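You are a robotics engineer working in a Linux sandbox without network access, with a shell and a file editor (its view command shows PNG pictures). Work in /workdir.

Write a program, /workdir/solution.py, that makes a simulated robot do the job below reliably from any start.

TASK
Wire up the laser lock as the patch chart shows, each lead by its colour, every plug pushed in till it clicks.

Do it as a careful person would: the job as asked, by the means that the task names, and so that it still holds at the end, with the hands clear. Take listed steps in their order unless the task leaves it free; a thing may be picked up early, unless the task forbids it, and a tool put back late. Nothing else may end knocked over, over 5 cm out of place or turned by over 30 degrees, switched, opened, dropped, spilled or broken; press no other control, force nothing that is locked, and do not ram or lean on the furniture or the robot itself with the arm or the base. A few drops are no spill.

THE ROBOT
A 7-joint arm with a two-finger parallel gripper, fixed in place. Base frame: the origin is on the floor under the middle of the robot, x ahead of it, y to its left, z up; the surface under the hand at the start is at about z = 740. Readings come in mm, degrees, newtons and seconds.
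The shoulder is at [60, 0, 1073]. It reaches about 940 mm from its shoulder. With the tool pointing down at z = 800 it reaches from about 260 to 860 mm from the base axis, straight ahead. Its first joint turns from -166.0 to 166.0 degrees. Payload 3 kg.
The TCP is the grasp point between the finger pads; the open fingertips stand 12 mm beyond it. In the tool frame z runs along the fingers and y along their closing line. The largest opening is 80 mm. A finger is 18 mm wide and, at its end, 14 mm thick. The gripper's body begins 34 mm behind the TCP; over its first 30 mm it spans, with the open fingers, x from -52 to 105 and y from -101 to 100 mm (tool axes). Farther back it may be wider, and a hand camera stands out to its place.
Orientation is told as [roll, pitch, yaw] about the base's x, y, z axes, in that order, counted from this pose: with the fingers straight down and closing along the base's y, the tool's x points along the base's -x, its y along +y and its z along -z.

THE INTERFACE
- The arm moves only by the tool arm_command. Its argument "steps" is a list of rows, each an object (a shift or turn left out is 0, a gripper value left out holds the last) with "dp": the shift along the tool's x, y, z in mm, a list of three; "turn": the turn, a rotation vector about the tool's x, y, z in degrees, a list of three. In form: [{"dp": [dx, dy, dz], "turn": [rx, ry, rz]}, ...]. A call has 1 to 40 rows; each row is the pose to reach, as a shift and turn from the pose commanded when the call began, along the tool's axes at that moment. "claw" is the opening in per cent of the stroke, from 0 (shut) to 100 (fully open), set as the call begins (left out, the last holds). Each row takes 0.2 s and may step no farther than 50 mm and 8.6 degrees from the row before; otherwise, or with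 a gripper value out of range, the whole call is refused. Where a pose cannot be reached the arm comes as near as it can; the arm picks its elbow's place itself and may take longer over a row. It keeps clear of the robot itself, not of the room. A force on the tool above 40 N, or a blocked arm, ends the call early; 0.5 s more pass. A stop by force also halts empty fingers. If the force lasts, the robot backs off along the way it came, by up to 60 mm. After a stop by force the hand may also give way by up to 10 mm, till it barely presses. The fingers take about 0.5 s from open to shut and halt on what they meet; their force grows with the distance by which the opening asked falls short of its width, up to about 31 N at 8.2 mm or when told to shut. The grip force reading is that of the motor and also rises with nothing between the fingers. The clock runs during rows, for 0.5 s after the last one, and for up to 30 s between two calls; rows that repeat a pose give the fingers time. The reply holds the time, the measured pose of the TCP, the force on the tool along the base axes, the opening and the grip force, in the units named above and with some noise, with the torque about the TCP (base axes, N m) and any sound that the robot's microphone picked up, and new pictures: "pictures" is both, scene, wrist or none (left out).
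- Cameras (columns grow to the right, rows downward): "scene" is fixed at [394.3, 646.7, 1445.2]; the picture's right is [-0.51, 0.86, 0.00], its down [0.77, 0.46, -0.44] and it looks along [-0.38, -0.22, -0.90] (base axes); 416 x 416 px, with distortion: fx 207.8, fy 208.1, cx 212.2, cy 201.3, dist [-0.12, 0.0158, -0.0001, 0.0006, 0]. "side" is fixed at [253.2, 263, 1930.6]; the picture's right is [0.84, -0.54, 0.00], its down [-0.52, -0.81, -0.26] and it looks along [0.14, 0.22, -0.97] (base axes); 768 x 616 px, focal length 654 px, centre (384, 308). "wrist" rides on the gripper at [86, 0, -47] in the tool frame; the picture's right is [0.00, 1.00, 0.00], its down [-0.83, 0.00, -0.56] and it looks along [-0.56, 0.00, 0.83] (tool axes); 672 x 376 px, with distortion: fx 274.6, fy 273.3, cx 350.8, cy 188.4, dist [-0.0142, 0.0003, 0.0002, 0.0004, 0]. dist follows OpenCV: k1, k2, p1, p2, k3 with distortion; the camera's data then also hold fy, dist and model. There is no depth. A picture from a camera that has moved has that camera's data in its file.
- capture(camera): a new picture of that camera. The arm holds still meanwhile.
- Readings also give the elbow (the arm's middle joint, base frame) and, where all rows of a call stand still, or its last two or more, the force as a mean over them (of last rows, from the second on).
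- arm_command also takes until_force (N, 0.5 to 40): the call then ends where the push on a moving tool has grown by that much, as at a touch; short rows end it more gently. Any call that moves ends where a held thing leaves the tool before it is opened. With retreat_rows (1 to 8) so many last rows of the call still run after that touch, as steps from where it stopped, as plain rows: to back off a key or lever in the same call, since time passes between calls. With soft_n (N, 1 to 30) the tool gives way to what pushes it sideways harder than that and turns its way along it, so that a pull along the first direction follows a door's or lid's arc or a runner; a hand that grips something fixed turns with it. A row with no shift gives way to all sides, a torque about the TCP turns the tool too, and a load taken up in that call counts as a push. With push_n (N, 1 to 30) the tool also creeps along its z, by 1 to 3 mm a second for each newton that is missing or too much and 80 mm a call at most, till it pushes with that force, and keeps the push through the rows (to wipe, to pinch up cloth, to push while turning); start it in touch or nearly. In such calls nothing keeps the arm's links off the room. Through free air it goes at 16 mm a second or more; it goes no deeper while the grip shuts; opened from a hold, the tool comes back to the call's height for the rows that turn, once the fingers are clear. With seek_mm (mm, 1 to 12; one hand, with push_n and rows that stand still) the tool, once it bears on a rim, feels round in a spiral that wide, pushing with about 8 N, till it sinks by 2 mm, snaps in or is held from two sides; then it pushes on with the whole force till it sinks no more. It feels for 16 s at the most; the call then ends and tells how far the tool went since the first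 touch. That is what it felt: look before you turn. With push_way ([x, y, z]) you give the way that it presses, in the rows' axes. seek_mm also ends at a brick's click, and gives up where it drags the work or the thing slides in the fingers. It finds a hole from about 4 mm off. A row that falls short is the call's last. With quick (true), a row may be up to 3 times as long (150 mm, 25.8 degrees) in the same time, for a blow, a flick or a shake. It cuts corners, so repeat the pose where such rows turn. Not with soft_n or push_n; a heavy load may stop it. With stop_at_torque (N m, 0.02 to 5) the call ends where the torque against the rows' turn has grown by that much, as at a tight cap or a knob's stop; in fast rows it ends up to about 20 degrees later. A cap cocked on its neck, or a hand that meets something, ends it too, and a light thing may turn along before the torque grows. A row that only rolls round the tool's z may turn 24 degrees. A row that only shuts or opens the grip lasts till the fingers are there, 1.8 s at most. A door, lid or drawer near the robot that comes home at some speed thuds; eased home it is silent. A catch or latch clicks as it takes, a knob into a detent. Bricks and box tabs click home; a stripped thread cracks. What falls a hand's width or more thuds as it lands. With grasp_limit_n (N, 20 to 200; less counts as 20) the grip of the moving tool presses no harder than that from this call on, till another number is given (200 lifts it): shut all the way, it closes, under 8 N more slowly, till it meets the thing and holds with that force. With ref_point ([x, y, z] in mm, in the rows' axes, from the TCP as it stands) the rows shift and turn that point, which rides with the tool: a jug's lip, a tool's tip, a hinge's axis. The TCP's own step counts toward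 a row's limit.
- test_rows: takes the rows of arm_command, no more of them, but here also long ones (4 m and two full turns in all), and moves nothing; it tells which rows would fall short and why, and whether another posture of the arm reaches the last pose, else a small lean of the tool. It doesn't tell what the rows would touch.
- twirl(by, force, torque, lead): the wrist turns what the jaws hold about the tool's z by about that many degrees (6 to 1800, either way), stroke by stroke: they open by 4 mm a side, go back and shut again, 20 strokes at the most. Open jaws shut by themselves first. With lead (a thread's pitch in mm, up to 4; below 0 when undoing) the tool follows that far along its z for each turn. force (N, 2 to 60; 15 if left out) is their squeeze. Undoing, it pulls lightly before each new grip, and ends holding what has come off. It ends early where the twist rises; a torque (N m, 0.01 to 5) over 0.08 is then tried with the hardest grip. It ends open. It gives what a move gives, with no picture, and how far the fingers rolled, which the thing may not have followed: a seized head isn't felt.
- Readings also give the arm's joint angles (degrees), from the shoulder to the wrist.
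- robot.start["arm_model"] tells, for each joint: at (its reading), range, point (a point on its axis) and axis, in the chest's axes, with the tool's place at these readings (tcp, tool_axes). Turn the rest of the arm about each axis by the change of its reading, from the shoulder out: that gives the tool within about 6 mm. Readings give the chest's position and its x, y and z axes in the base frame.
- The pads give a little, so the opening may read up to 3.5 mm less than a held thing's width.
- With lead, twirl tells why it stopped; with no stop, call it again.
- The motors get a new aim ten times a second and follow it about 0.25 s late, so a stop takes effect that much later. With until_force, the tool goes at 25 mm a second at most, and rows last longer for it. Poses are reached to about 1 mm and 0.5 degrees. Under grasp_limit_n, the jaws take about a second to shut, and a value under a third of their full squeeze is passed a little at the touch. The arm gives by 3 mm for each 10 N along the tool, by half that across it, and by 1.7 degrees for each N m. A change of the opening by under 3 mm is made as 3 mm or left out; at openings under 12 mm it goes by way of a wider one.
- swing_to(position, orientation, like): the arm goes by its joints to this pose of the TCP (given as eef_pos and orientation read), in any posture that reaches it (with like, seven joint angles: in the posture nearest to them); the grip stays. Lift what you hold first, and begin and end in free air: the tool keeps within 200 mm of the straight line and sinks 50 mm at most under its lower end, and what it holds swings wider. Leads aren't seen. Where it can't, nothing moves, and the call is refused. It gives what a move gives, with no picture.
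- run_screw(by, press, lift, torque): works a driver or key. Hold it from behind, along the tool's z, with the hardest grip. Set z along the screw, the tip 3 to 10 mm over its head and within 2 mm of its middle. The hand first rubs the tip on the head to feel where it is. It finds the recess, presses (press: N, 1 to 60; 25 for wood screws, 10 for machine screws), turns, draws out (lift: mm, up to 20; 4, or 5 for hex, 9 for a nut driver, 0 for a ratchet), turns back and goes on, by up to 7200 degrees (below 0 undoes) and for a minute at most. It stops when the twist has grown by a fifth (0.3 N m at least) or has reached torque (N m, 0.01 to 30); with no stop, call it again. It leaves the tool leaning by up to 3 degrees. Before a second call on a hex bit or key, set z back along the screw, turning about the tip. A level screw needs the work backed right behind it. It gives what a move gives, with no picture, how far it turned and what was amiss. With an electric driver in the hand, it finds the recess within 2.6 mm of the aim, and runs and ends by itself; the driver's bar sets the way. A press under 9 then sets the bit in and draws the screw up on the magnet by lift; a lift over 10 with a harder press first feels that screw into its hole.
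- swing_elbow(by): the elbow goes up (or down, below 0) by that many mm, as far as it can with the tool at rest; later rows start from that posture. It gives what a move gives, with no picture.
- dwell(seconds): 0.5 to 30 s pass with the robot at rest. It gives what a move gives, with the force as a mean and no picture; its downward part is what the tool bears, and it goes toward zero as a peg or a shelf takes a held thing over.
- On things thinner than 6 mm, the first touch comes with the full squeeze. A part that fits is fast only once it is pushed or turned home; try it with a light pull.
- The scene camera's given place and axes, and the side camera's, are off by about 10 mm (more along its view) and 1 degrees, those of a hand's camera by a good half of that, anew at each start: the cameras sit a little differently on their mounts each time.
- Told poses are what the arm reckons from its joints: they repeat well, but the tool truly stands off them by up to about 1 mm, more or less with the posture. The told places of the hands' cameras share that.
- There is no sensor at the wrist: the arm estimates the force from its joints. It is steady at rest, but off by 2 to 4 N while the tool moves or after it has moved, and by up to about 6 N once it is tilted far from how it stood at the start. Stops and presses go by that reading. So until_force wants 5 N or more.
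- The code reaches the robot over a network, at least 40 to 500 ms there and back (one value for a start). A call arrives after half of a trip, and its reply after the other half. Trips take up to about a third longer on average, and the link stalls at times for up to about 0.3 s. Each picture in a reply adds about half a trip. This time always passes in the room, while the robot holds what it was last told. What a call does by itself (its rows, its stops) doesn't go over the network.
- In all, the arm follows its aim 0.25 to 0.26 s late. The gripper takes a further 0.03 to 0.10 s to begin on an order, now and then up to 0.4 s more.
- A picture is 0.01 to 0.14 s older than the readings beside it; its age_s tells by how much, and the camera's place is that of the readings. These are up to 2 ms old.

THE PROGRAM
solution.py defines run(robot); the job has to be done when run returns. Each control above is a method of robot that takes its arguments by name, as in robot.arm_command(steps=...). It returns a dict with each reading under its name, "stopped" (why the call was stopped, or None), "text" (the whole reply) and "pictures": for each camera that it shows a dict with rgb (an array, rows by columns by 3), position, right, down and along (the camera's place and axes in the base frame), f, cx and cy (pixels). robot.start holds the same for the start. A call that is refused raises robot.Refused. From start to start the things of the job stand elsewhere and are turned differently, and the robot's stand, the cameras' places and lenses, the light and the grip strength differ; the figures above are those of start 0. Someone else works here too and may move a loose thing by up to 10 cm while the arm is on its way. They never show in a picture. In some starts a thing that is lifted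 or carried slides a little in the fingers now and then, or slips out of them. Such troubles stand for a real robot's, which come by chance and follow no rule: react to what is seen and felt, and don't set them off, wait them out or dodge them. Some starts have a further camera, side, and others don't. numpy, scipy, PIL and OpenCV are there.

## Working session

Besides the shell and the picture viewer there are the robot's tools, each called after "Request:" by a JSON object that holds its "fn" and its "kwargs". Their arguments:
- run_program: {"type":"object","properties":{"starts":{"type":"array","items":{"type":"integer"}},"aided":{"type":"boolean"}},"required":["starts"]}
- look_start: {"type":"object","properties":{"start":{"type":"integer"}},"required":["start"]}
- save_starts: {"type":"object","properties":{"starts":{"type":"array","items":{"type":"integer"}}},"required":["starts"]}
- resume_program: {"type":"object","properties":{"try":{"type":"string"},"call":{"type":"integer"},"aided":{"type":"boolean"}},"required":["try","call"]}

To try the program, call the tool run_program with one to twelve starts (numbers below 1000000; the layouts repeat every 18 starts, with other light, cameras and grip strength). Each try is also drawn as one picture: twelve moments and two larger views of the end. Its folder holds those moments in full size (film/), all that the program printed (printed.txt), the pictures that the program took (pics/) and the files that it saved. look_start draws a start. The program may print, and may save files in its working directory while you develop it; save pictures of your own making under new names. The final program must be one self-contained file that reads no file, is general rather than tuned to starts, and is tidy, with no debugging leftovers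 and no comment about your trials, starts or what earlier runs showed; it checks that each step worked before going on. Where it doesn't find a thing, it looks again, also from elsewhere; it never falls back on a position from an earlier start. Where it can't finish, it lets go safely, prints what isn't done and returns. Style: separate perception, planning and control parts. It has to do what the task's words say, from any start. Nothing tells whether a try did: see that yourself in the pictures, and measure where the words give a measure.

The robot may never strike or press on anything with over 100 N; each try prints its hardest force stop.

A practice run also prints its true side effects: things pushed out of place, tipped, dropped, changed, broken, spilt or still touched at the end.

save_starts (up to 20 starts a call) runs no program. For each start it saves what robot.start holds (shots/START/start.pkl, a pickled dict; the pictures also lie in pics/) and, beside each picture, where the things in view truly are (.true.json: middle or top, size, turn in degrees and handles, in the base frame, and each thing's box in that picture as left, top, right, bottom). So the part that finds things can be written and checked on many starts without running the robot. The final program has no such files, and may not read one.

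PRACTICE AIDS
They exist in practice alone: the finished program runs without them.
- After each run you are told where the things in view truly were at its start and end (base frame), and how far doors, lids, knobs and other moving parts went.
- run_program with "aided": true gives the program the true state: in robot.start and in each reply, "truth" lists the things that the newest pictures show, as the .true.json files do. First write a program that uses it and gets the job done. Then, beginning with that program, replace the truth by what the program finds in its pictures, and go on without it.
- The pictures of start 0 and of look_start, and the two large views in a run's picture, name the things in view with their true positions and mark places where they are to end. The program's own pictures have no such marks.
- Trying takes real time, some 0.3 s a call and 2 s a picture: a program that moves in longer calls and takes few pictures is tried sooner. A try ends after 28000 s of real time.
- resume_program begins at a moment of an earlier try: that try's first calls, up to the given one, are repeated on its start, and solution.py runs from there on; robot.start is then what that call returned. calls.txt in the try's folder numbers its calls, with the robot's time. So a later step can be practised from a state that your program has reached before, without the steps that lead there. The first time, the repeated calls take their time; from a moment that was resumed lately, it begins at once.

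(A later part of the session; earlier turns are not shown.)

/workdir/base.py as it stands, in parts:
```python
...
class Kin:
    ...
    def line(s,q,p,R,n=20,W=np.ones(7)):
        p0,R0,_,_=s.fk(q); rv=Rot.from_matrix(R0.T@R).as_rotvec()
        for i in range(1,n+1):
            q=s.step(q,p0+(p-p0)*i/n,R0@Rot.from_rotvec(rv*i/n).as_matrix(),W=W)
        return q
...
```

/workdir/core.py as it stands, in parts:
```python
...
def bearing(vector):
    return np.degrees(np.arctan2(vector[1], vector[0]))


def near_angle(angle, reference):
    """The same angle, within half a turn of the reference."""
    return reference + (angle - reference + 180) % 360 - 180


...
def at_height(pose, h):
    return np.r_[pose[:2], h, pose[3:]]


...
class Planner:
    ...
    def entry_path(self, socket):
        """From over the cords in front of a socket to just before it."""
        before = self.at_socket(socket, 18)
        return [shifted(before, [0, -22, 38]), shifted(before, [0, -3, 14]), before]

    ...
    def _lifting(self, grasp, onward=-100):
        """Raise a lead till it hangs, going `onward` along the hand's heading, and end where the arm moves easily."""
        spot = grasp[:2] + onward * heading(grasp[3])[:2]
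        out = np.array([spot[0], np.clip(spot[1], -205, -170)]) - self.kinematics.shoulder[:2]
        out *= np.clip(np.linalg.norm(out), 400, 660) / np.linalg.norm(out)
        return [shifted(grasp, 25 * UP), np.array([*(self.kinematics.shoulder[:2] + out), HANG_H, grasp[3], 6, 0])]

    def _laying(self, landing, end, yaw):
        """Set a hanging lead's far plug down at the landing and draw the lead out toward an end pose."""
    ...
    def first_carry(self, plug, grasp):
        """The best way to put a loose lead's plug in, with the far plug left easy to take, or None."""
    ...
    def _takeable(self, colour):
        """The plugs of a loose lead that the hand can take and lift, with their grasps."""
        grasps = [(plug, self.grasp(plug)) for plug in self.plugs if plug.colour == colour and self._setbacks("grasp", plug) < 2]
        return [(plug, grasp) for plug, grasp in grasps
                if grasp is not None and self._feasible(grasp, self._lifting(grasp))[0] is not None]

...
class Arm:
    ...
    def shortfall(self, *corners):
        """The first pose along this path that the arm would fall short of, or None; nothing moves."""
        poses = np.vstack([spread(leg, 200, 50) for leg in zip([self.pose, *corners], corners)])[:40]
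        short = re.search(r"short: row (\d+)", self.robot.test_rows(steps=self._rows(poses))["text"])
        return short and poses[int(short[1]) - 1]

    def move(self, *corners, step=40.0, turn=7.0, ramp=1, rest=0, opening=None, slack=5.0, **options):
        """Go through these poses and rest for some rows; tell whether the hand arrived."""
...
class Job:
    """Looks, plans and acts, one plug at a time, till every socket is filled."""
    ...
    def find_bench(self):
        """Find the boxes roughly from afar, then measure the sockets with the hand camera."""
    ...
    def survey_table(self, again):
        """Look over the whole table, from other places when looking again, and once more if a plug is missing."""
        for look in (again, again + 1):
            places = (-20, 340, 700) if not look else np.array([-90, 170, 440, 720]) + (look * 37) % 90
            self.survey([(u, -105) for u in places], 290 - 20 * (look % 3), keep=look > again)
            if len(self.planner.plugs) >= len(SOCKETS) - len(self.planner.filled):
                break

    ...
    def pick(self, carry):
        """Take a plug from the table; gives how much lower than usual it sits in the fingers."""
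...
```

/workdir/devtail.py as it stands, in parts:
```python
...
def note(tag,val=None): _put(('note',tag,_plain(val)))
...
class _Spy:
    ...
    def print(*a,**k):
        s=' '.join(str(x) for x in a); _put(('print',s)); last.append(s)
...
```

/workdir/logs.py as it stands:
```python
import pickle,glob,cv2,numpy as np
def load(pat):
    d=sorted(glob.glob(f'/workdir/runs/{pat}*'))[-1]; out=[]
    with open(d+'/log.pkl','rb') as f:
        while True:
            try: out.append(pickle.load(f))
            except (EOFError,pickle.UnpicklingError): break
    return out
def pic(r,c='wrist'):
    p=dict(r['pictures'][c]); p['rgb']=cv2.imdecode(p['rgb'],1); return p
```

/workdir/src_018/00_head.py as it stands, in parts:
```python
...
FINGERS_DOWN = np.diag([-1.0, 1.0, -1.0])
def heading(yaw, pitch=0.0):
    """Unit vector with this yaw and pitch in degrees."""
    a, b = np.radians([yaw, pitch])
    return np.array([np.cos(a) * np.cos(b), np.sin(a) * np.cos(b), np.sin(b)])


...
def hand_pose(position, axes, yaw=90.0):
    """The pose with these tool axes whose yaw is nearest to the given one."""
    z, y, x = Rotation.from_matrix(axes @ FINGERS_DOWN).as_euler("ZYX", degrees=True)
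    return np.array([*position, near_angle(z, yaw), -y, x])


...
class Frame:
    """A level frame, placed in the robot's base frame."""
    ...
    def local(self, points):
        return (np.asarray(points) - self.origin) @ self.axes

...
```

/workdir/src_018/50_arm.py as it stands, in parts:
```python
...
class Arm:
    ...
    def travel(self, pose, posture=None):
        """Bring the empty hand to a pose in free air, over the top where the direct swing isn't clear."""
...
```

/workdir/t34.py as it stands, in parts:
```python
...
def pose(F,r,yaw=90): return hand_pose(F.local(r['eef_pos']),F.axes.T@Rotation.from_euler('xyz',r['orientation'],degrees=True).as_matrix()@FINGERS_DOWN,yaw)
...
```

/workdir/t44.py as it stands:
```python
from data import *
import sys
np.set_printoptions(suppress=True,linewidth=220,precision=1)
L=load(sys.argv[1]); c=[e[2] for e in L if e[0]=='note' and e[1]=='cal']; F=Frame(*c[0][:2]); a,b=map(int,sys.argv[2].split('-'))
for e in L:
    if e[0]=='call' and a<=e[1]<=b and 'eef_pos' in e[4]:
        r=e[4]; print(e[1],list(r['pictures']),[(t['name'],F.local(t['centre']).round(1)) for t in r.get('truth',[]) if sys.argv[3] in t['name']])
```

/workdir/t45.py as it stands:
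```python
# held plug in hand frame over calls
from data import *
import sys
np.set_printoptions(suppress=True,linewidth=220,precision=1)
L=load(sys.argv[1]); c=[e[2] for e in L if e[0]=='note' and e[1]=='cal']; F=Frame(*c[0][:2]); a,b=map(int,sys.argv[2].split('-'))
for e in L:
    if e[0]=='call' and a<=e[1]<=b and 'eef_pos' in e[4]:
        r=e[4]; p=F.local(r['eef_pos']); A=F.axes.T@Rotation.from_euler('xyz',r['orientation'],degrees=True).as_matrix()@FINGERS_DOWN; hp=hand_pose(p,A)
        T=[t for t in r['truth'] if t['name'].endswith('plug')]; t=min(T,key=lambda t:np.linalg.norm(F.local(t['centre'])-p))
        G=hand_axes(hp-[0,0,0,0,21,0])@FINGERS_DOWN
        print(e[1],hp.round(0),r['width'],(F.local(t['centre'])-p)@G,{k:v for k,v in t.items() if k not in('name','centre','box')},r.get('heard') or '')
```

View /workdir/v/a.png

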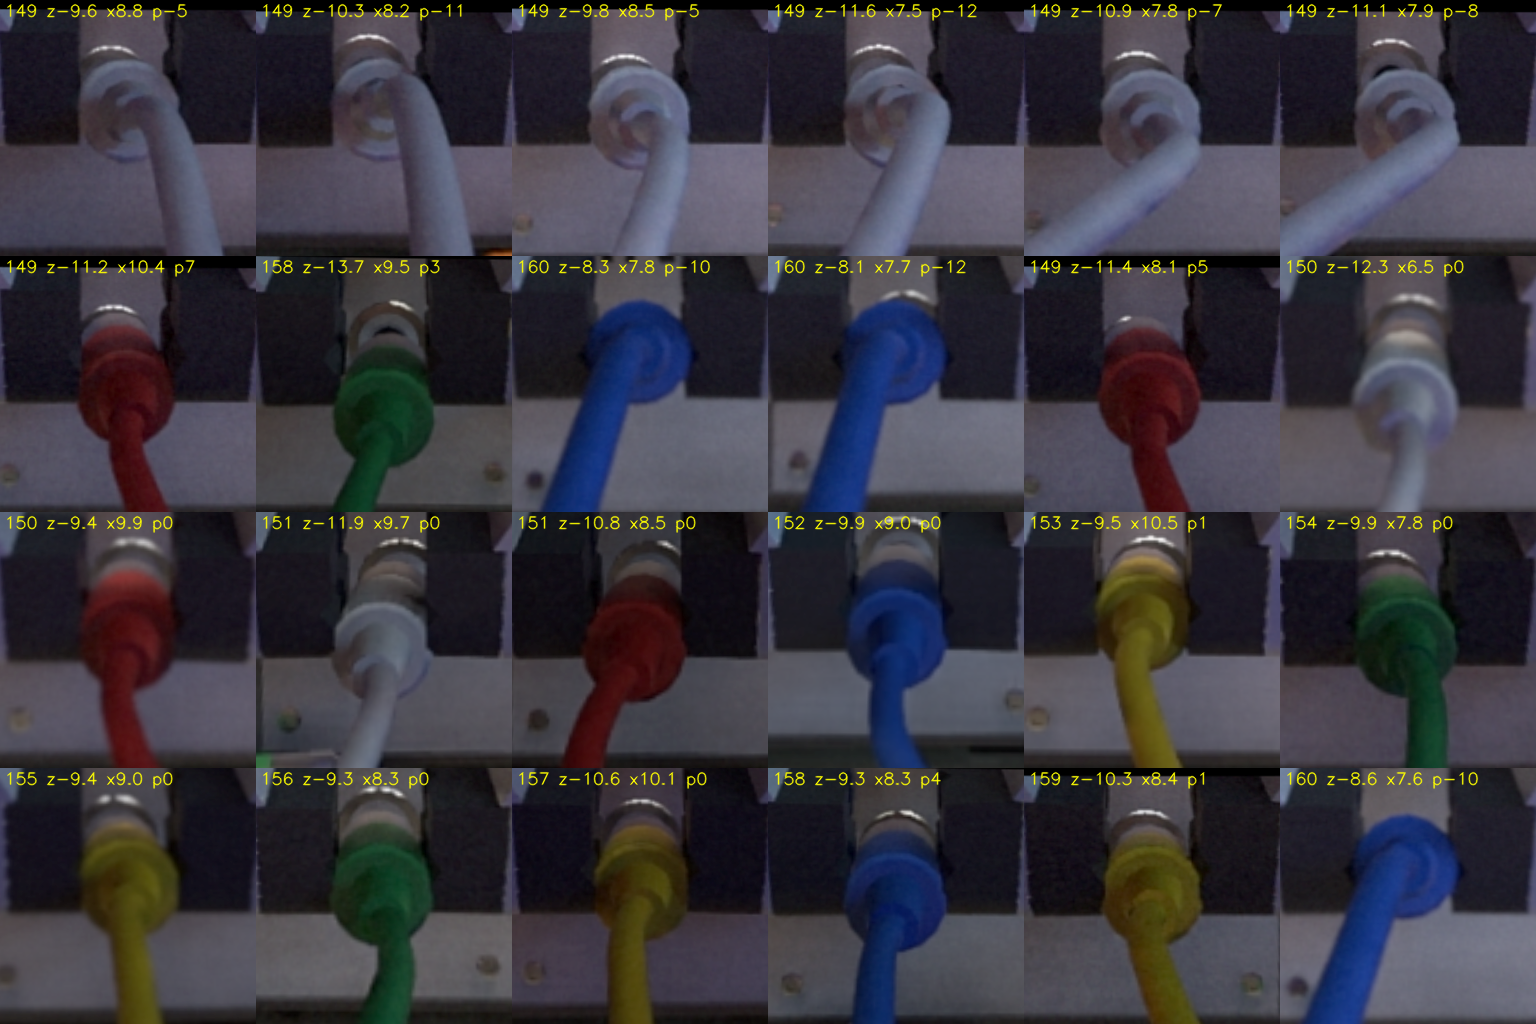

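```bash
cd /workdir && python3 t44.py 018_start167 225-232 red | cut -c1-200; cat > t48.py <<'EOF'
# hanging far plug at the end of the rest, and where it lands (truth)
from data import *
import sys,glob
np.set_printoptions(suppress=True,linewidth=220,precision=0)
def hp_of(r,F): return hand_pose(F.local(r['eef_pos']),F.axes.T@Rotation.from_euler('xyz',r['orientation'],degrees=True).as_matrix()@FINGERS_DOWN)
rows=[]
for d in [d for pat in sys.argv[1:] for d in sorted(glob.glob(f'runs/{pat}*'))]:
    L=load(d[5:]); o,y,m,S=[e[2] for e in L if e[0]=='note' and e[1]=='cal'][0]; F=Frame(o,y); C=[e for e in L if e[0]=='call' and 'eef_pos' in e[4]]
    for z,a,b in zip(C,C[1:],C[2:]):
        ha,hb,hz=hp_of(a[4],F),hp_of(b[4],F),hp_of(z[4],F)
        if ha[2]>400 and hb[2]<100 and a[4]['width']<14:
            def far(r,name=None):
                T=[t for t in r['truth'] if t['name'].endswith('plug')]
                return T
            T=[t for t in far(a[4]) if 50<F.local(t['centre'])[2]<150]
            if len(T)!=1: continue
            t=T[0]; c=F.local(t['centre']); T2=[x for x in far(b[4]) if x['name']==t['name']]
            if len(T2)!=2: continue
            e=max((F.local(x['centre']) for x in T2),key=lambda p:np.linalg.norm(p-hb[:3]))
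            hang=ha[:3]-53*heading(ha[3]); line=hb[:3]-hang; line[2]=0; line/=np.linalg.norm(line); side=np.array([-line[1],line[0],0]); side*=np.sign(side[1])
            G=np.array([line,side])
            cz=[F.local(x['centre']) for x in far(z[4]) if x['name']==t['name']]; cz=min(cz,key=lambda p:p[2]); hangz=hz[:3]-53*heading(hz[3])
            rows.append((*(G@(e-hang)),*(G@(c-hang)),c[2],t['tilt'],*(G@(hang-hangz)),ha[3]-hz[3],*(G@(cz-hangz)),cz[2],int(d[-3:]),a[1]))
A=np.array(rows); A=A[np.argsort(A[:,1])]
print('land(al,in) hang(al,in,h,tilt) travel(al,in,dyaw) before(al,in,h)',len(A))
for r in list(A[:22])+list(A[22::6]): print(r[:2],r[2:6],r[6:9],r[9:12],r[12:])
print(np.corrcoef(A[:,:12].T)[:2].round(2)*100); print(A[:,:6].mean(0),A[:,:6].std(0))
EOF
python3 t48.py 018 016
```

```text
225 [] [('red coaxial lead', array([  82.2, -163.6,   45.5])), ('red plug', array([ -83.3, -167.1,    7.5])), ('red plug', array([181.6, -91.7, 106.5]))]
227 [] [('red coaxial lead', array([ 449.2, -171.2,  281.5])), ('red plug', array([ 420.9, -174.1,  106.5])), ('red plug', array([ 516.4, -170.2,  396.5]))]
228 [] [('red coaxial lead', array([ 748.7, -261.1,  -48.5])), ('red plug', array([ 741.8, -292.2, -207.5])), ('red plug', array([ 806.3, -180.2,   22.5]))]
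229 [] [('red coaxial lead', array([ 748.7, -262.5,  -51.5])), ('red plug', array([ 745.3, -295.7, -208.5])), ('red plug', array([ 805.6, -179.5,   10.5]))]
230 [] [('red coaxial lead', array([ 758. , -280.1,  -83.5])), ('red plug', array([ 743.9, -297.2, -253.5])), ('red plug', array([ 793. , -195.1,    9.5]))]
231 [] [('red coaxial lead', array([ 740.2, -420.2, -731.5])), ('red plug', array([ 815.2, -265. , -732.5])), ('red plug', array([ 618.2, -489.3, -732.5]))]
232 [] [('red coaxial lead', array([ 738.1, -419.5, -732.5])), ('red plug', array([ 816.6, -266.4, -732.5])), ('red plug', array([ 613.2, -487.2, -732.5]))]
land(al,in) hang(al,in,h,tilt) travel(al,in,dyaw) before(al,in,h) 181
[  67. -172.] [ 60. -22.  94.  13.] [224. -69. 161.] [ 65. -34. 105.] [156.  44.]
[ 275. -113.] [-50.  -5. 106.   6.] [289. -20. -90.] [-265.  -33.    7.] [167. 227.]
[  36. -104.] [32. 14. 92.  7.] [-97.  46.  70.] [-34.  29.  95.] [149. 511.]
[  28. -100.] [-45.  17.  98.   7.] [114. -41. -22.] [ 57. -16.  95.] [168. 149.]
[ 36. -95.] [-36.  13.  98.  11.] [-165.  117.  -67.] [ 55. -23.  99.] [158. 479.]
[ 33. -95.] [-24.  43.  98.  11.] [-422.  194.  -50.] [ 46. -60. 102.] [152. 346.]
[ 32. -93.] [50. -8. 94. 14.] [-219.  149.   72.] [-54.  34.  98.] [156.  90.]
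[ 29. -90.] [-39.  12.  96.   6.] [208. -88. 163.] [-70.  21.  99.] [153.  84.]
[ 13. -84.] [-5. -6. 92.  4.] [ 91. -34. 161.] [ 52. -30. 100.] [164.  48.]
[ 14. -79.] [ 36. -11.  92.   8.] [ 93. -11. 153.] [-56.  14.  96.] [155. 105.]
[ 29. -78.] [27. 25. 93.  7.] [-94.  45.  69.] [-24.  29.  93.] [149. 443.]
[ 24. -77.] [ 47. -23.  93.   9.] [ 103.  -11. -158.] [ 80. -30. 108.] [163.  58.]
[ 31. -74.] [-16.   9.  96.   6.] [-246.  163.  -66.] [-22.  41.  95.] [152. 362.]
[ 19. -72.] [39. -3. 94. 10.] [  50.  -12. -114.] [24. -7. 97.] [168. 438.]
[ 14. -68.] [-23.  21.  91.   9.] [-724.  350. -145.] [ -7. -26.  93.] [167.  51.]
[ 23. -62.] [-16.   4.  94.   2.] [-28. -12. -47.] [ 50. -39.  97.] [152. 400.]
[ 26. -60.] [-24.  15.  95.   4.] [ 198. -111.  154.] [-54.  30.  98.] [151. 460.]
[ 12. -55.] [-28.  15.  94.   6.] [-456.  197.   38.] [-10.  -7.  92.] [163. 108.]
[ 66. -54.] [-18.  10.  92.   4.] [-238.  111.   70.] [ 17. -12.  92.] [157. 436.]
[ 17. -54.] [-8.  5. 93.  2.] [-579.  238.  -20.] [ 12. -29.  92.] [173.  49.]
[ 20. -52.] [-27.  23.  98.   9.] [-455.  228.  -48.] [ 55. -41. 103.] [158. 463.]
[ 29. -51.] [ 41. -14.  93.  10.] [-93.  46.  70.] [-29.  26.  93.] [149. 559.]
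[ 28. -45.] [-29.  19.  96.   6.] [ 157.  -85. -158.] [-51.  42.  97.] [157.  67.]
[ 36. -30.] [-23.  10.  96.   5.] [ -9.  15. -12.] [-0. -2. 94.] [154. 282.]
[ 31. -24.] [-13.  -1.  94.   3.] [-689.  400.   56.] [ 28. -54.  96.] [174. 284.]
[ 16. -20.] [-11. -12.  91.   5.] [-75.  64.  63.] [-40.  33.  94.] [150. 387.]
[ 59. -16.] [-30.  17.  96.   4.] [-439.  189.  -20.] [ 35. -11.  95.] [154.  59.]
[ 26. -15.] [-13.   5.  92.   3.] [-318.  171.   67.] [ 2. 17. 90.] [157. 454.]
[ 27. -13.] [ 5. -2. 91.  2.] [-89.  89.  70.] [-25.  23.  93.] [150. 624.]
[22. -9.] [18. -2. 92.  5.] [ 91. -58. 158.] [-18.   4.  94.] [154. 320.]
[36. -8.] [ 16. -12.  92.   6.] [ 136.  -51. -154.] [-4.  6. 94.] [152. 221.]
[27. -7.] [ 9.  4. 93.  5.] [-606.  309.   57.] [ 1. 10. 93.] [161. 342.]
[34. -5.] [-9. -5. 92.  3.] [272. -37. 129.] [-18.  -9.  93.] [173. 371.]
[31. -4.] [-31.  44. 102.  12.] [-542.  269.  -46.] [ 38. -60. 102.] [160. 324.]
[26. -3.] [ -2. -12.  91.   4.] [-294.  186.   67.] [ 9. 15. 91.] [151. 476.]
[33. -2.] [20. -7. 91.  6.] [-171.   89. -138.] [-61.  -8.  98.] [152. 179.]
[63. -1.] [-12. -16.  93.   1.] [-662.  377.   45.] [ 23. -53.  96.] [155. 262.]
[34. -0.] [ 30. -19.  95.   8.] [-428.  240.   69.] [25. -3. 95.] [150. 534.]
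[43.  1.] [ 1. -2. 90.  2.] [-96.  47. -70.] [29.  1. 90.] [149. 427.]
[34.  1.] [-4. 24. 95.  6.] [-666.  416.   30.] [ 25. -49.  96.] [156. 456.]
[35.  4.] [ 26. -13.  92.   8.] [150. -62. 159.] [-65.  30. 100.] [169. 369.]
[41.  5.] [-13.   5.  92.   3.] [-95.  46. -69.] [25. -2. 92.] [149. 495.]
[36.  7.] [14. -4. 91.  5.] [-465.  197.   39.] [ 37. -44.  96.] [151. 198.]
[28.  9.] [18. -6. 91.  6.] [-246.  160.   66.] [-40.  38.  96.] [151. 327.]
[56. 13.] [-32.   5.  97.   5.] [-576.  246.  -20.] [48. -3. 95.] [155.  52.]
[32. 14.] [-9. -8. 93.  2.] [  48.  -54. -134.] [-12.  35.  95.] [175. 209.]
[45. 18.] [ 18. -31.  96.   7.] [-528.  240.  -49.] [ 40. -44.  97.] [159. 444.]
[27. 29.] [  4. -21.  91.   6.] [-398.  248.   63.] [ 50. -48. 100.] [150. 423.]
[-88.  42.] [-101.   -4.   70.    1.] [-161.  -54.   -0.] [-88. -12.  71.] [149. 279.]
[[100. -15.  15.   5.  62.  -1.   7.   2.  -2. -15.  -9. -29.]
 [-15. 100.   2. -36. -29. -17. -25.  22.   6.  12.   1.   7.]]
[ 36. -11.  -1.  -1.  93.   6.] [28. 32. 29. 16.  4.  4.]
```

```bash
cd /workdir && cat > exp_lay.py <<'EOF'

def run(robot):
    job = Job(robot); job.find_bench(); c=job.calibration
    note("cal", (c.frame.origin, c.frame.yaw, c.mount, c.sockets))
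    P, arm = job.planner, job.arm
    job.survey_table(0)
    carry=None
    for col in ('red','blue','yellow','white'):
        for plug,grasp in P._takeable(col):
            carry=carry or P.first_carry(plug,grasp)
    job.pick(carry); col=carry.plug.colour
    robot.capture(camera='scene')
    rng=np.random.default_rng(int(abs(c.frame.origin[0])*10))
    start=carry.grasp
    for k in range(28):
        V=k%4
        for _ in range(30):
            socket=int(rng.integers(4,14)); side=int(rng.choice([-1,1])); lane=165
            landing=P.sockets[socket]*[1,0,0]+[side*np.sqrt(350**2-lane**2),-lane,0]
            if not 0<landing[0]<800: continue
            entry=P.entry_path(socket); lay=P._laying(landing,entry[0],near_angle(bearing(entry[0][:2]-landing[:2]),90))
            lift=P._lifting(start,-100 if k==0 else -rng.uniform(40,120))
            if k: lift[1][0]+=rng.uniform(-100,100)
            if arm.shortfall(*lift,*lay,entry[0]) is None: break
        arm.move(*lift,step=22,ramp=6,slack=30)
        arm.move(lay[0],step=30,ramp=6,rest=6 if V==0 else 1,slack=30)
        if V==0: arm.move(*lay[1:],entry[0],step=18,ramp=2,slack=30)
        else:
            low=at_height(lay[1],(337,332,326)[V-1])
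            arm.move(low,step=15,ramp=2,rest=5,slack=30)
            arm.move(at_height(lay[2],334),*lay[3:],entry[0],step=18,ramp=2,slack=30)
        T=[c.frame.local(t['centre']) for t in arm.reply['truth'] if t['name']==col+' plug']
        if len(T)==2:
            e=max(T,key=lambda p:np.linalg.norm(p-arm.pose[:3])); line=entry[0][:3]-landing; line[2]=0; line/=np.linalg.norm(line); sd=np.array([-line[1],line[0],0]); sd*=np.sign(sd[1])
            print('LAY',V,side,round((e-landing)@line),round((e-landing)@sd),round(e[2]),arm.width)
        else: print('no truth')
        start=arm.pose
        if not arm.holding: break
EOF
cat core.py exp_lay.py devtail.py > solution.py && python3 -c "import solution"
```

```text
(no output)
```

Request:
{"fn": "run_program", "kwargs": {"starts": [161,162,164,165,174,175], "aided": true}}

```text
start 161: the program ran to its end; ended at 559 s after 179 calls; force stops 0; side effects: lk red lead b is still touched; picture: runs/019_start161/film.png
truly, at the start (base frame, mm): red coaxial lead middle [448.0, 169.0, 743.0]; red plug middle [323.0, 293.0, 746.0], turned -134.0 degrees; red plug middle [572.0, 44.0, 746.0], turned 44.0 degrees; yellow coaxial lead middle [576.0, 293.0, 743.0]; yellow plug middle [452.0, 418.0, 746.0], turned 45.0 degrees; yellow plug middle [701.0, 169.0, 746.0], turned -134.0 degrees; green coaxial lead middle [279.0, 645.0, 743.0]; green plug middle [166.0, 780.0, 747.0], turned 28.0 degrees; green plug middle [394.0, 511.0, 746.0], turned -140.0 degrees; white coaxial lead middle [592.0, 192.0, 743.0]; white plug middle [462.0, 311.0, 746.0], turned -133.0 degrees; white plug middle [721.0, 72.0, 746.0], turned 46.0 degrees; blue coaxial lead middle [88.0, 518.0, 743.0]; blue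 plug middle [-34.0, 645.0, 746.0], turned -136.0 degrees; blue plug middle [209.0, 389.0, 746.0], turned 43.0 degrees; purple coaxial lead middle [500.0, 212.0, 743.0]
truly, at the end (base frame, mm): red coaxial lead middle [388.0, 353.0, 768.0]; red plug middle [484.0, 214.0, 750.0], turned -44.0 degrees; red plug middle [365.0, 483.0, 819.0], turned 141.0 degrees; yellow coaxial lead middle [576.0, 293.0, 743.0]; yellow plug middle [452.0, 418.0, 746.0], turned 45.0 degrees; yellow plug middle [701.0, 169.0, 746.0], turned -134.0 degrees; green coaxial lead middle [279.0, 645.0, 743.0]; green plug middle [166.0, 780.0, 747.0], turned 28.0 degrees; green plug middle [394.0, 511.0, 746.0], turned -140.0 degrees; white coaxial lead middle [592.0, 192.0, 743.0]; white plug middle [464.0, 313.0, 747.0], turned 48.0 degrees; white plug middle [723.0, 73.0, 747.0], turned -132.0 degrees; blue coaxial lead middle [88.0, 518.0, 743.0]; blue plug middle [-34.0, 645.0, 746.0], turned -136.0 degrees; blue plug middle [209.0, 389.0, 746.0], turned 43.0 degrees; purple coaxial lead middle [499.0, 205.0, 743.0]
LAY 3 1 36 -6 10 11.8
wall 1065 cpu 7

start 162: the program ran to its end; ended at 555 s after 181 calls; force stops 0; side effects: none; picture: runs/019_start162/film.png
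truly, at the start (base frame, mm): red coaxial lead middle [522.0, 391.0, 743.0]; red plug middle [346.0, 382.0, 746.0], turned -86.0 degrees; red plug middle [698.0, 399.0, 746.0], turned 92.0 degrees; yellow coaxial lead middle [520.0, 430.0, 743.0]; yellow plug middle [344.0, 431.0, 746.0], turned 90.0 degrees; yellow plug middle [696.0, 431.0, 746.0], turned -89.0 degrees; green coaxial lead middle [-16.0, 516.0, 744.0]; green plug middle [-188.0, 478.0, 746.0], turned -78.0 degrees; green plug middle [157.0, 551.0, 746.0], turned 103.0 degrees; white coaxial lead middle [561.0, 473.0, 743.0]; white plug middle [385.0, 470.0, 746.0], turned -89.0 degrees; white plug middle [737.0, 475.0, 746.0], turned 90.0 degrees; blue coaxial lead middle [81.0, 381.0, 743.0]; blue plug middle [-95.0, 392.0, 746.0], turned -93.0 degrees; blue plug middle [257.0, 368.0, 746.0], turned 85.0 degrees; purple coaxial lead middle [518.0, 558.0, 743.0]
truly, at the end (base frame, mm): red coaxial lead middle [443.0, 480.0, 749.0]; red plug middle [610.0, 435.0, 747.0], turned -91.0 degrees; red plug middle [304.0, 569.0, 748.0], turned 19.0 degrees; yellow coaxial lead middle [512.0, 419.0, 743.0]; yellow plug middle [336.0, 421.0, 747.0], turned 53.0 degrees; yellow plug middle [688.0, 428.0, 747.0], turned -78.0 degrees; green coaxial lead middle [-16.0, 516.0, 744.0]; green plug middle [-188.0, 478.0, 747.0], turned -79.0 degrees; green plug middle [157.0, 553.0, 747.0], turned 101.0 degrees; white coaxial lead middle [561.0, 476.0, 743.0]; white plug middle [384.0, 471.0, 747.0], turned -88.0 degrees; white plug middle [737.0, 478.0, 747.0], turned 94.0 degrees; blue coaxial lead middle [81.0, 381.0, 743.0]; blue plug middle [-95.0, 392.0, 746.0], turned -93.0 degrees; blue plug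 middle [257.0, 368.0, 746.0], turned 85.0 degrees; purple coaxial lead middle [518.0, 558.0, 743.0]
LAY 3 1 37 -16 7 0.0
wall 1040 cpu 7

start 164: the program ran to its end; ended at 512 s after 170 calls; force stops 0; side effects: none; picture: runs/019_start164/film.png
truly, at the start (base frame, mm): red coaxial lead middle [514.0, 372.0, 743.0]; red plug middle [339.0, 382.0, 746.0], turned -93.0 degrees; red plug middle [690.0, 360.0, 746.0], turned 86.0 degrees; yellow coaxial lead middle [539.0, 428.0, 743.0]; yellow plug middle [363.0, 442.0, 746.0], turned 86.0 degrees; yellow plug middle [715.0, 416.0, 746.0], turned -93.0 degrees; green coaxial lead middle [-2.0, 542.0, 743.0]; green plug middle [-175.0, 506.0, 746.0], turned -78.0 degrees; green plug middle [171.0, 576.0, 746.0], turned 101.0 degrees; white coaxial lead middle [562.0, 468.0, 743.0]; white plug middle [387.0, 483.0, 746.0], turned -95.0 degrees; white plug middle [738.0, 452.0, 746.0], turned 84.0 degrees; blue coaxial lead middle [-18.0, 397.0, 743.0]; blue plug middle [-192.0, 421.0, 746.0], turned -97.0 degrees; blue plug middle [157.0, 372.0, 746.0], turned 81.0 degrees; purple coaxial lead middle [481.0, 567.0, 743.0]
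truly, at the end (base frame, mm): red coaxial lead middle [453.0, 485.0, 750.0]; red plug middle [619.0, 429.0, 747.0], turned -103.0 degrees; red plug middle [312.0, 574.0, 750.0], turned 2.0 degrees; yellow coaxial lead middle [542.0, 418.0, 743.0]; yellow plug middle [365.0, 421.0, 747.0], turned 63.0 degrees; yellow plug middle [718.0, 415.0, 747.0], turned -81.0 degrees; green coaxial lead middle [-2.0, 542.0, 743.0]; green plug middle [-175.0, 506.0, 746.0], turned -78.0 degrees; green plug middle [171.0, 576.0, 746.0], turned 101.0 degrees; white coaxial lead middle [563.0, 467.0, 743.0]; white plug middle [387.0, 484.0, 747.0], turned 23.0 degrees; white plug middle [738.0, 451.0, 747.0], turned 56.0 degrees; blue coaxial lead middle [-18.0, 395.0, 743.0]; blue plug middle [-193.0, 421.0, 747.0], turned 17.0 degrees; blue plug middle [156.0, 373.0, 747.0], turned -75.0 degrees; purple coaxial lead middle [481.0, 567.0, 743.0]
LAY 0 1 26 -19 7 0.0
wall 1066 cpu 7

start 165: the program ran to its end; ended at 577 s after 194 calls; force stops 0; side effects: lk red lead a is still touched; picture: runs/019_start165/film.png
truly, at the start (base frame, mm): red coaxial lead middle [622.0, 375.0, 743.0]; red plug middle [446.0, 372.0, 746.0], turned -88.0 degrees; red plug middle [799.0, 376.0, 746.0], turned 90.0 degrees; yellow coaxial lead middle [555.0, 424.0, 743.0]; yellow plug middle [379.0, 427.0, 746.0], turned 89.0 degrees; yellow plug middle [731.0, 424.0, 746.0], turned -89.0 degrees; green coaxial lead middle [7.0, 572.0, 743.0]; green plug middle [-160.0, 627.0, 746.0], turned -108.0 degrees; green plug middle [174.0, 516.0, 746.0], turned 71.0 degrees; white coaxial lead middle [471.0, 544.0, 743.0]; white plug middle [295.0, 533.0, 746.0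], turned -87.0 degrees; white plug middle [647.0, 552.0, 746.0], turned 92.0 degrees; blue coaxial lead middle [143.0, 380.0, 743.0]; blue plug middle [-33.0, 366.0, 746.0], turned -85.0 degrees; blue plug middle [319.0, 392.0, 746.0], turned 93.0 degrees; purple coaxial lead middle [556.0, 504.0, 743.0]
truly, at the end (base frame, mm): red coaxial lead middle [371.0, 470.0, 761.0]; red plug middle [267.0, 549.0, 819.0], turned -179.0 degrees; red plug middle [539.0, 438.0, 747.0], turned 79.0 degrees; yellow coaxial lead middle [555.0, 409.0, 743.0]; yellow plug middle [379.0, 403.0, 747.0], turned -94.0 degrees; yellow plug middle [731.0, 423.0, 747.0], turned 91.0 degrees; green coaxial lead middle [7.0, 572.0, 743.0]; green plug middle [-160.0, 627.0, 746.0], turned -108.0 degrees; green plug middle [174.0, 516.0, 746.0], turned 71.0 degrees; white coaxial lead middle [471.0, 544.0, 743.0]; white plug middle [295.0, 533.0, 746.0], turned -87.0 degrees; white plug middle [647.0, 552.0, 746.0], turned 92.0 degrees; blue coaxial lead middle [142.0, 377.0, 743.0]; blue plug middle [-34.0, 365.0, 747.0], turned -88.0 degrees; blue plug middle [319.0, 392.0, 747.0], turned 95.0 degrees; purple coaxial lead middle [557.0, 503.0, 743.0]
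LAY 3 1 35 -12 8 11.8
wall 1084 cpu 8

start 174: the program ran to its end; ended at 517 s after 163 calls; force stops 0; side effects: none; picture: runs/019_start174/film.png
truly, at the start (base frame, mm): red coaxial lead middle [553.0, 482.0, 743.0]; red plug middle [377.0, 496.0, 746.0], turned -94.0 degrees; red plug middle [728.0, 466.0, 746.0], turned 84.0 degrees; yellow coaxial lead middle [473.0, 426.0, 743.0]; yellow plug middle [297.0, 419.0, 746.0], turned 92.0 degrees; yellow plug middle [649.0, 434.0, 746.0], turned -87.0 degrees; green coaxial lead middle [-68.0, 592.0, 743.0]; green plug middle [-243.0, 612.0, 746.0], turned -97.0 degrees; green plug middle [107.0, 570.0, 746.0], turned 85.0 degrees; white coaxial lead middle [542.0, 558.0, 743.0]; white plug middle [367.0, 545.0, 746.0], turned -91.0 degrees; white plug middle [717.0, 574.0, 746.0], turned 94.0 degrees; blue coaxial lead middle [-37.0, 388.0, 743.0]; blue plug middle [-213.0, 397.0, 746.0], turned -92.0 degrees; blue plug middle [139.0, 377.0, 746.0], turned 86.0 degrees; purple coaxial lead middle [478.0, 552.0, 744.0]
truly, at the end (base frame, mm): red coaxial lead middle [271.0, 491.0, 746.0]; red plug middle [443.0, 450.0, 747.0], turned -108.0 degrees; red plug middle [110.0, 540.0, 747.0], turned 38.0 degrees; yellow coaxial lead middle [481.0, 424.0, 743.0]; yellow plug middle [304.0, 416.0, 747.0], turned 18.0 degrees; yellow plug middle [657.0, 438.0, 747.0], turned -71.0 degrees; green coaxial lead middle [-68.0, 592.0, 743.0]; green plug middle [-243.0, 612.0, 746.0], turned -97.0 degrees; green plug middle [107.0, 570.0, 746.0], turned 85.0 degrees; white coaxial lead middle [542.0, 558.0, 743.0]; white plug middle [367.0, 545.0, 746.0], turned -91.0 degrees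; white plug middle [717.0, 574.0, 746.0], turned 94.0 degrees; blue coaxial lead middle [-37.0, 388.0, 743.0]; blue plug middle [-213.0, 397.0, 746.0], turned -92.0 degrees; blue plug middle [139.0, 377.0, 746.0], turned 86.0 degrees; purple coaxial lead middle [478.0, 552.0, 744.0]
LAY 2 1 378 -21 7 0.0
wall 974 cpu 7

start 175: the program ran to its end; ended at 603 s after 186 calls; force stops 0; side effects: lk red lead b is still touched; picture: runs/019_start175/film.png
truly, at the start (base frame, mm): red coaxial lead middle [520.0, -38.0, 743.0]; red plug middle [402.0, 92.0, 746.0], turned -137.0 degrees; red plug middle [638.0, -170.0, 746.0], turned 41.0 degrees; yellow coaxial lead middle [583.0, 138.0, 743.0]; yellow plug middle [466.0, 270.0, 746.0], turned 42.0 degrees; yellow plug middle [702.0, 8.0, 746.0], turned -137.0 degrees; green coaxial lead middle [270.0, 455.0, 743.0]; green plug middle [133.0, 566.0, 746.0], turned 58.0 degrees; green plug middle [389.0, 326.0, 746.0], turned -138.0 degrees; white coaxial lead middle [603.0, 0.0, 743.0]; white plug middle [482.0, 128.0, 746.0], turned -137.0 degrees; white plug middle [723.0, -129.0, 746.0], turned 42.0 degrees; blue coaxial lead middle [145.0, 305.0, 743.0]; blue plug middle [14.0, 423.0, 746.0], turned -131.0 degrees; blue plug middle [275.0, 186.0, 746.0], turned 47.0 degrees; purple coaxial lead middle [695.0, 52.0, 743.0]
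truly, at the end (base frame, mm): red coaxial lead middle [450.0, 140.0, 760.0]; red plug middle [546.0, 0.0, 747.0], turned -142.0 degrees; red plug middle [438.0, 271.0, 819.0], turned 133.0 degrees; yellow coaxial lead middle [583.0, 138.0, 743.0]; yellow plug middle [466.0, 270.0, 746.0], turned 42.0 degrees; yellow plug middle [702.0, 8.0, 746.0], turned -137.0 degrees; green coaxial lead middle [270.0, 455.0, 743.0]; green plug middle [133.0, 566.0, 746.0], turned 58.0 degrees; green plug middle [389.0, 326.0, 746.0], turned -138.0 degrees; white plug middle [483.0, 129.0, 747.0], turned -25.0 degrees; blue coaxial lead middle [145.0, 305.0, 743.0]; blue plug middle [14.0, 423.0, 746.0], turned -131.0 degrees; blue plug middle [275.0, 186.0, 746.0], turned 47.0 degrees; purple coaxial lead middle [695.0, 52.0, 743.0]; purple plug middle [550.0, 153.0, 746.0], turned 56.0 degrees; purple plug middle [841.0, -47.0, 746.0], turned -124.0 degrees
LAY 3 1 38 -16 8 11.5
wall 1045 cpu 8
```

```bash
cd /workdir && cat > t49.py <<'EOF'
from logs import *
import glob,numpy as np
R=[]
for d in sorted(glob.glob('runs/019*')):
    rows=[[float(x) for x in e[1].split()[1:]] for e in load(d[5:]) if e[0]=='print' and e[1].startswith('LAY')]
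    print(d,len(rows),[r[-1] for r in rows][::3],rows[-1]); R+=[r for r in rows if r[-1]>5]
R=np.array(R)
for V in range(4):
    A=R[R[:,0]==V]; print(V,len(A),'along',np.percentile(A[:,2],[0,10,50,90,100]),'in',np.sort(A[:,3]).astype(int).tolist())
EOF
python3 t49.py; python3 t45.py 019_start162 150-181 | cut -c1-150;  python3 t45.py 019_start174 40-163 | cut -c1-150 | awk 'NR%6==0'
```

```text
runs/019_start161 28 [11.8, 11.8, 11.8, 11.8, 11.8, 11.8, 11.8, 11.8, 11.8, 11.8] [3.0, 1.0, 36.0, -6.0, 10.0, 11.8]
runs/019_start162 28 [11.9, 11.9, 11.9, 11.9, 11.9, 11.9, 11.9, 11.9, 11.9, 0.0] [3.0, 1.0, 37.0, -16.0, 7.0, 0.0]
runs/019_start164 25 [11.7, 11.7, 11.7, 11.6, 11.6, 11.6, 11.6, 11.6, 0.0] [0.0, 1.0, 26.0, -19.0, 7.0, 0.0]
runs/019_start165 28 [11.8, 11.8, 11.8, 11.8, 11.8, 11.8, 11.8, 11.8, 11.8, 11.8] [3.0, 1.0, 35.0, -12.0, 8.0, 11.8]
runs/019_start174 23 [11.9, 11.6, 11.6, 11.6, 11.6, 11.6, 11.6, 11.6] [2.0, 1.0, 378.0, -21.0, 7.0, 0.0]
runs/019_start175 28 [11.8, 11.5, 11.5, 11.5, 11.5, 11.5, 11.5, 11.5, 11.5, 11.5] [3.0, 1.0, 38.0, -16.0, 8.0, 11.5]
0 40 along [31.  34.9 42.5 68.1 83. ] in [-36, -35, -31, -25, -23, -22, -22, -21, -19, -18, -17, -15, -13, -12, -12, -11, -11, -9, -7, -7, -6, -5, -4, -4, -3, -3, -2, -1, -1, 0, 0, 2, 3, 3, 5, 7, 8, 8, 16, 27]
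1 40 along [ 28.   32.9  37.   42.2 119. ] in [-37, -31, -26, -23, -18, -17, -16, -16, -15, -13, -13, -12, -12, -11, -9, -9, -8, -8, -8, -6, -6, -5, -5, -5, -5, -5, -4, -2, -2, -2, -2, -1, -1, 1, 2, 4, 5, 6, 7, 8]
2 39 along [30.  32.8 40.  45.4 60. ] in [-31, -25, -13, -11, -11, -10, -10, -9, -9, -9, -7, -7, -7, -6, -6, -5, -4, -4, -3, -3, -3, -3, -3, -2, -2, -1, -1, -1, -1, -1, 1, 1, 1, 3, 4, 8, 8, 9, 9]
3 38 along [29.  32.7 38.  42.  50. ] in [-37, -22, -19, -18, -16, -15, -15, -14, -13, -12, -12, -9, -8, -8, -6, -6, -6, -6, -6, -6, -5, -5, -3, -2, -2, -1, -1, 0, 0, 0, 0, 0, 1, 2, 3, 3, 5, 10]
150 [ 225. -148.  410.   18.    6.    0.] 11.9 [  8.9  -0.3 -10. ] {'size': [13.0, 13.0, 46.0], 'yaw': 79.0, 'tilt': 95, 'foot_top_z': [1128.0, 1147.0
151 [ 224. -149.  337.   18.    6.    0.] 11.9 [  8.9   0.1 -10.7] {'size': [13.0, 13.0, 46.0], 'yaw': 79.0, 'tilt': 95, 'foot_top_z': [1055.0, 1074.0
152 [484. -65.  89.  90.  21.  -0.] 11.9 [  8.6  -0.8 -10.1] {'size': [13.0, 13.0, 46.0], 'yaw': 114.0, 'tilt': 110, 'foot_top_z': [803.0, 833.0]} 
154 [ 452. -169.  411.   90.    6.    0.] 11.9 [  8.2   0.5 -10.3] {'size': [13.0, 13.0, 46.0], 'yaw': 150.0, 'tilt': 95, 'foot_top_z': [1128.0, 1147.
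155 [ 131. -149.  408.   19.    6.    0.] 11.9 [ 8.6  0.1 -9.8] {'size': [13.0, 13.0, 46.0], 'yaw': 79.0, 'tilt': 95, 'foot_top_z': [1126.0, 1145.0]} 
156 [ 132. -148.  333.   18.    6.    0.] 11.9 [  9.   -0.2 -10.3] {'size': [13.0, 13.0, 46.0], 'yaw': 77.0, 'tilt': 95, 'foot_top_z': [1051.0, 1070.0
157 [391. -64.  89.  90.  21.   0.] 11.9 [  7.6  -0.1 -10.4] {'size': [13.0, 13.0, 46.0], 'yaw': 114.0, 'tilt': 110, 'foot_top_z': [803.0, 833.0]} 
159 [ 359. -169.  410.   90.    6.   -0.] 11.9 [  8.4  -0.2 -10.1] {'size': [13.0, 13.0, 46.0], 'yaw': 149.0, 'tilt': 95, 'foot_top_z': [1128.0, 1147.
160 [ 225. -148.  409.   19.    6.   -0.] 11.9 [  8.1  -0.  -10.3] {'size': [13.0, 13.0, 46.0], 'yaw': 78.0, 'tilt': 95, 'foot_top_z': [1127.0, 1146.0
161 [ 225. -148.  327.   18.    6.   -0.] 11.9 [  8.5  -0.3 -10.6] {'size': [13.0, 13.0, 46.0], 'yaw': 77.0, 'tilt': 95, 'foot_top_z': [1044.0, 1063.0
162 [483. -64.  88.  89.  21.   0.] 11.9 [  7.9  -0.7 -11. ] {'size': [13.0, 13.0, 46.0], 'yaw': 114.0, 'tilt': 110, 'foot_top_z': [802.0, 833.0]} 
164 [ 444. -169.  410.   90.    6.   -0.] 11.9 [  8.2  -0.3 -10.1] {'size': [13.0, 13.0, 46.0], 'yaw': 148.0, 'tilt': 95, 'foot_top_z': [1128.0, 1147.
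165 [ 524. -148.  410.  162.    6.    0.] 11.9 [  8.6   0.6 -10.6] {'size': [13.0, 13.0, 46.0], 'yaw': -139.0, 'tilt': 95, 'foot_top_z': [1128.0, 1147
166 [265. -64.  88.  90.  21.   0.] 11.9 [  8.4  -0.8 -10.8] {'size': [13.0, 13.0, 46.0], 'yaw': 115.0, 'tilt': 110, 'foot_top_z': [802.0, 832.0]} 
168 [ 296. -171.  410.   90.    6.   -0.] 11.9 [  8.5  -0.2 -10.7] {'size': [13.0, 13.0, 46.0], 'yaw': 148.0, 'tilt': 96, 'foot_top_z': [1128.0, 1147.
169 [ 172. -148.  410.   19.    6.   -0.] 11.9 [  8.1  -0.3 -10.5] {'size': [13.0, 13.0, 46.0], 'yaw': 78.0, 'tilt': 95, 'foot_top_z': [1128.0, 1147.0
170 [ 172. -148.  337.   18.    6.   -0.] 11.9 [  8.2  -0.2 -10.2] {'size': [13.0, 13.0, 46.0], 'yaw': 77.0, 'tilt': 95, 'foot_top_z': [1055.0, 1074.0
171 [430. -64.  89.  90.  21.  -0.] 11.9 [  7.8  -0.3 -10.3] {'size': [13.0, 13.0, 46.0], 'yaw': 113.0, 'tilt': 110, 'foot_top_z': [803.0, 833.0]} 
173 [ 460. -169.  410.   90.    6.    0.] 11.9 [  7.6  -0.1 -10.3] {'size': [13.0, 13.0, 46.0], 'yaw': 151.0, 'tilt': 95, 'foot_top_z': [1128.0, 1147.
174 [ 132. -149.  409.   19.    6.   -0.] 11.9 [  8.    0.5 -10.7] {'size': [13.0, 13.0, 46.0], 'yaw': 77.0, 'tilt': 95, 'foot_top_z': [1127.0, 1146.0
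175 [ 131. -148.  332.   18.    6.    0.] 11.9 [  8.4   0.2 -10.8] {'size': [13.0, 13.0, 46.0], 'yaw': 78.0, 'tilt': 95, 'foot_top_z': [1050.0, 1069.0
176 [390. -64.  89.  90.  21.  -0.] 11.9 [  8.1   0.2 -10.4] {'size': [13.0, 13.0, 46.0], 'yaw': 114.0, 'tilt': 110, 'foot_top_z': [803.0, 833.0]} 
178 [ 407. -171.  410.   90.    6.    0.] 11.9 [  8.    0.1 -10.5] {'size': [13.0, 13.0, 46.0], 'yaw': 149.0, 'tilt': 95, 'foot_top_z': [1127.0, 1146.
179 [ 649. -147.  409.  162.    6.    0.] 11.9 [  8.    0.4 -10.3] {'size': [13.0, 13.0, 46.0], 'yaw': -137.0, 'tilt': 95, 'foot_top_z': [1127.0, 1146
180 [ 647. -149.  327.  162.    6.   -0.] 11.9 [  7.9  -0.2 -10.4] {'size': [13.0, 13.0, 46.0], 'yaw': -139.0, 'tilt': 95, 'foot_top_z': [1044.0, 1063
181 [390. -63.  99.  92.  20.   0.] 0.0 [ 31.7  35.5 -89.8] {'size': [13.0, 13.0, 46.0], 'yaw': 19.0, 'tilt': 82, 'foot_top_z': [738.0, 759.0]} thud
46 [ 818. -137.  130.   -6.   21.    0.] 20.5 [   9.    -0.8 -123.4] {'size': [13.0, 13.0, 46.0], 'yaw': 84.0, 'tilt': 90, 'foot_top_z': [739.0, 754.0
54 [ 488. -149.  410.  158.    6.    0.] 11.9 [  8.7   0.3 -10.4] {'size': [13.0, 13.0, 46.0], 'yaw': -63.0, 'tilt': 75, 'foot_top_z': [1124.0, 1150.0
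61 [306. -63.  89.  90.  21.   0.] 11.6 [  8.7   0.  -10.6] {'size': [13.0, 13.0, 46.0], 'yaw': 170.0, 'tilt': 92, 'foot_top_z': [809.0, 826.0]} 
69 [ 564. -149.  411.  161.    6.   -0.] 11.6 [  8.6   0.1 -11.2] {'size': [13.0, 13.0, 46.0], 'yaw': -60.0, 'tilt': 79, 'foot_top_z': [1125.0, 1149.0
77 [ 289. -168.  410.   90.    6.    0.] 11.6 [  9.    0.5 -10.8] {'size': [13.0, 13.0, 46.0], 'yaw': -131.0, 'tilt': 78, 'foot_top_z': [1125.0, 1149.
84 [ 358. -148.  332.   18.    6.    0.] 11.6 [  9.5   0.3 -10.7] {'size': [13.0, 13.0, 46.0], 'yaw': 157.0, 'tilt': 78, 'foot_top_z': [1047.0, 1071.0
92 [ 312. -178.  411.   90.    6.    0.] 11.6 [  9.3  -0.2 -10.8] {'size': [13.0, 13.0, 46.0], 'yaw': -132.0, 'tilt': 78, 'foot_top_z': [1125.0, 1150.
100 [564. -63.  90.  90.  21.  -1.] 11.6 [  9.4  -0.8 -10.5] {'size': [13.0, 13.0, 46.0], 'yaw': 161.0, 'tilt': 93, 'foot_top_z': [810.0, 827.0]} 
108 [ 484. -149.  410.  161.    6.    0.] 11.6 [  9.    0.2 -11.8] {'size': [13.0, 13.0, 46.0], 'yaw': -60.0, 'tilt': 78, 'foot_top_z': [1124.0, 1149.
116 [ 534. -183.  410.   90.    6.    0.] 11.6 [ 10.7  -0.8 -11.4] {'size': [13.0, 13.0, 46.0], 'yaw': -134.0, 'tilt': 80, 'foot_top_z': [1124.0, 1147
123 [ 130. -143.  332.   25.    6.   -1.] 11.6 [ 10.2  -0.3 -11.8] {'size': [13.0, 13.0, 46.0], 'yaw': 163.0, 'tilt': 80, 'foot_top_z': [1047.0, 1069.
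131 [ 285. -171.  410.   90.    6.   -0.] 11.6 [ 11.5  -0.5 -12.6] {'size': [13.0, 13.0, 46.0], 'yaw': -137.0, 'tilt': 81, 'foot_top_z': [1123.0, 1145
138 [562. -62.  89.  90.  21.   0.] 11.6 [ 11.9  -0.4 -12.4] {'size': [13.0, 13.0, 46.0], 'yaw': 135.0, 'tilt': 100, 'foot_top_z': [805.0, 828.0]} 
147 [ 304. -149.  409.   18.    6.   -0.] 11.6 [ 11.2  -0.5 -11.3] {'size': [13.0, 13.0, 46.0], 'yaw': 127.0, 'tilt': 87, 'foot_top_z': [1126.0, 1143.
155 [ 230. -175.  411.   90.    6.    0.] 11.6 [ 11.5   0.2 -12.1] {'size': [13.0, 13.0, 46.0], 'yaw': -163.0, 'tilt': 87, 'foot_top_z': [1127.0, 1145
162 [ 525. -148.  333.  162.    6.    0.] 11.6 [ 12.   -0.6 -11.6] {'size': [13.0, 13.0, 46.0], 'yaw': -116.0, 'tilt': 91, 'foot_top_z': [1051.0, 1066
```

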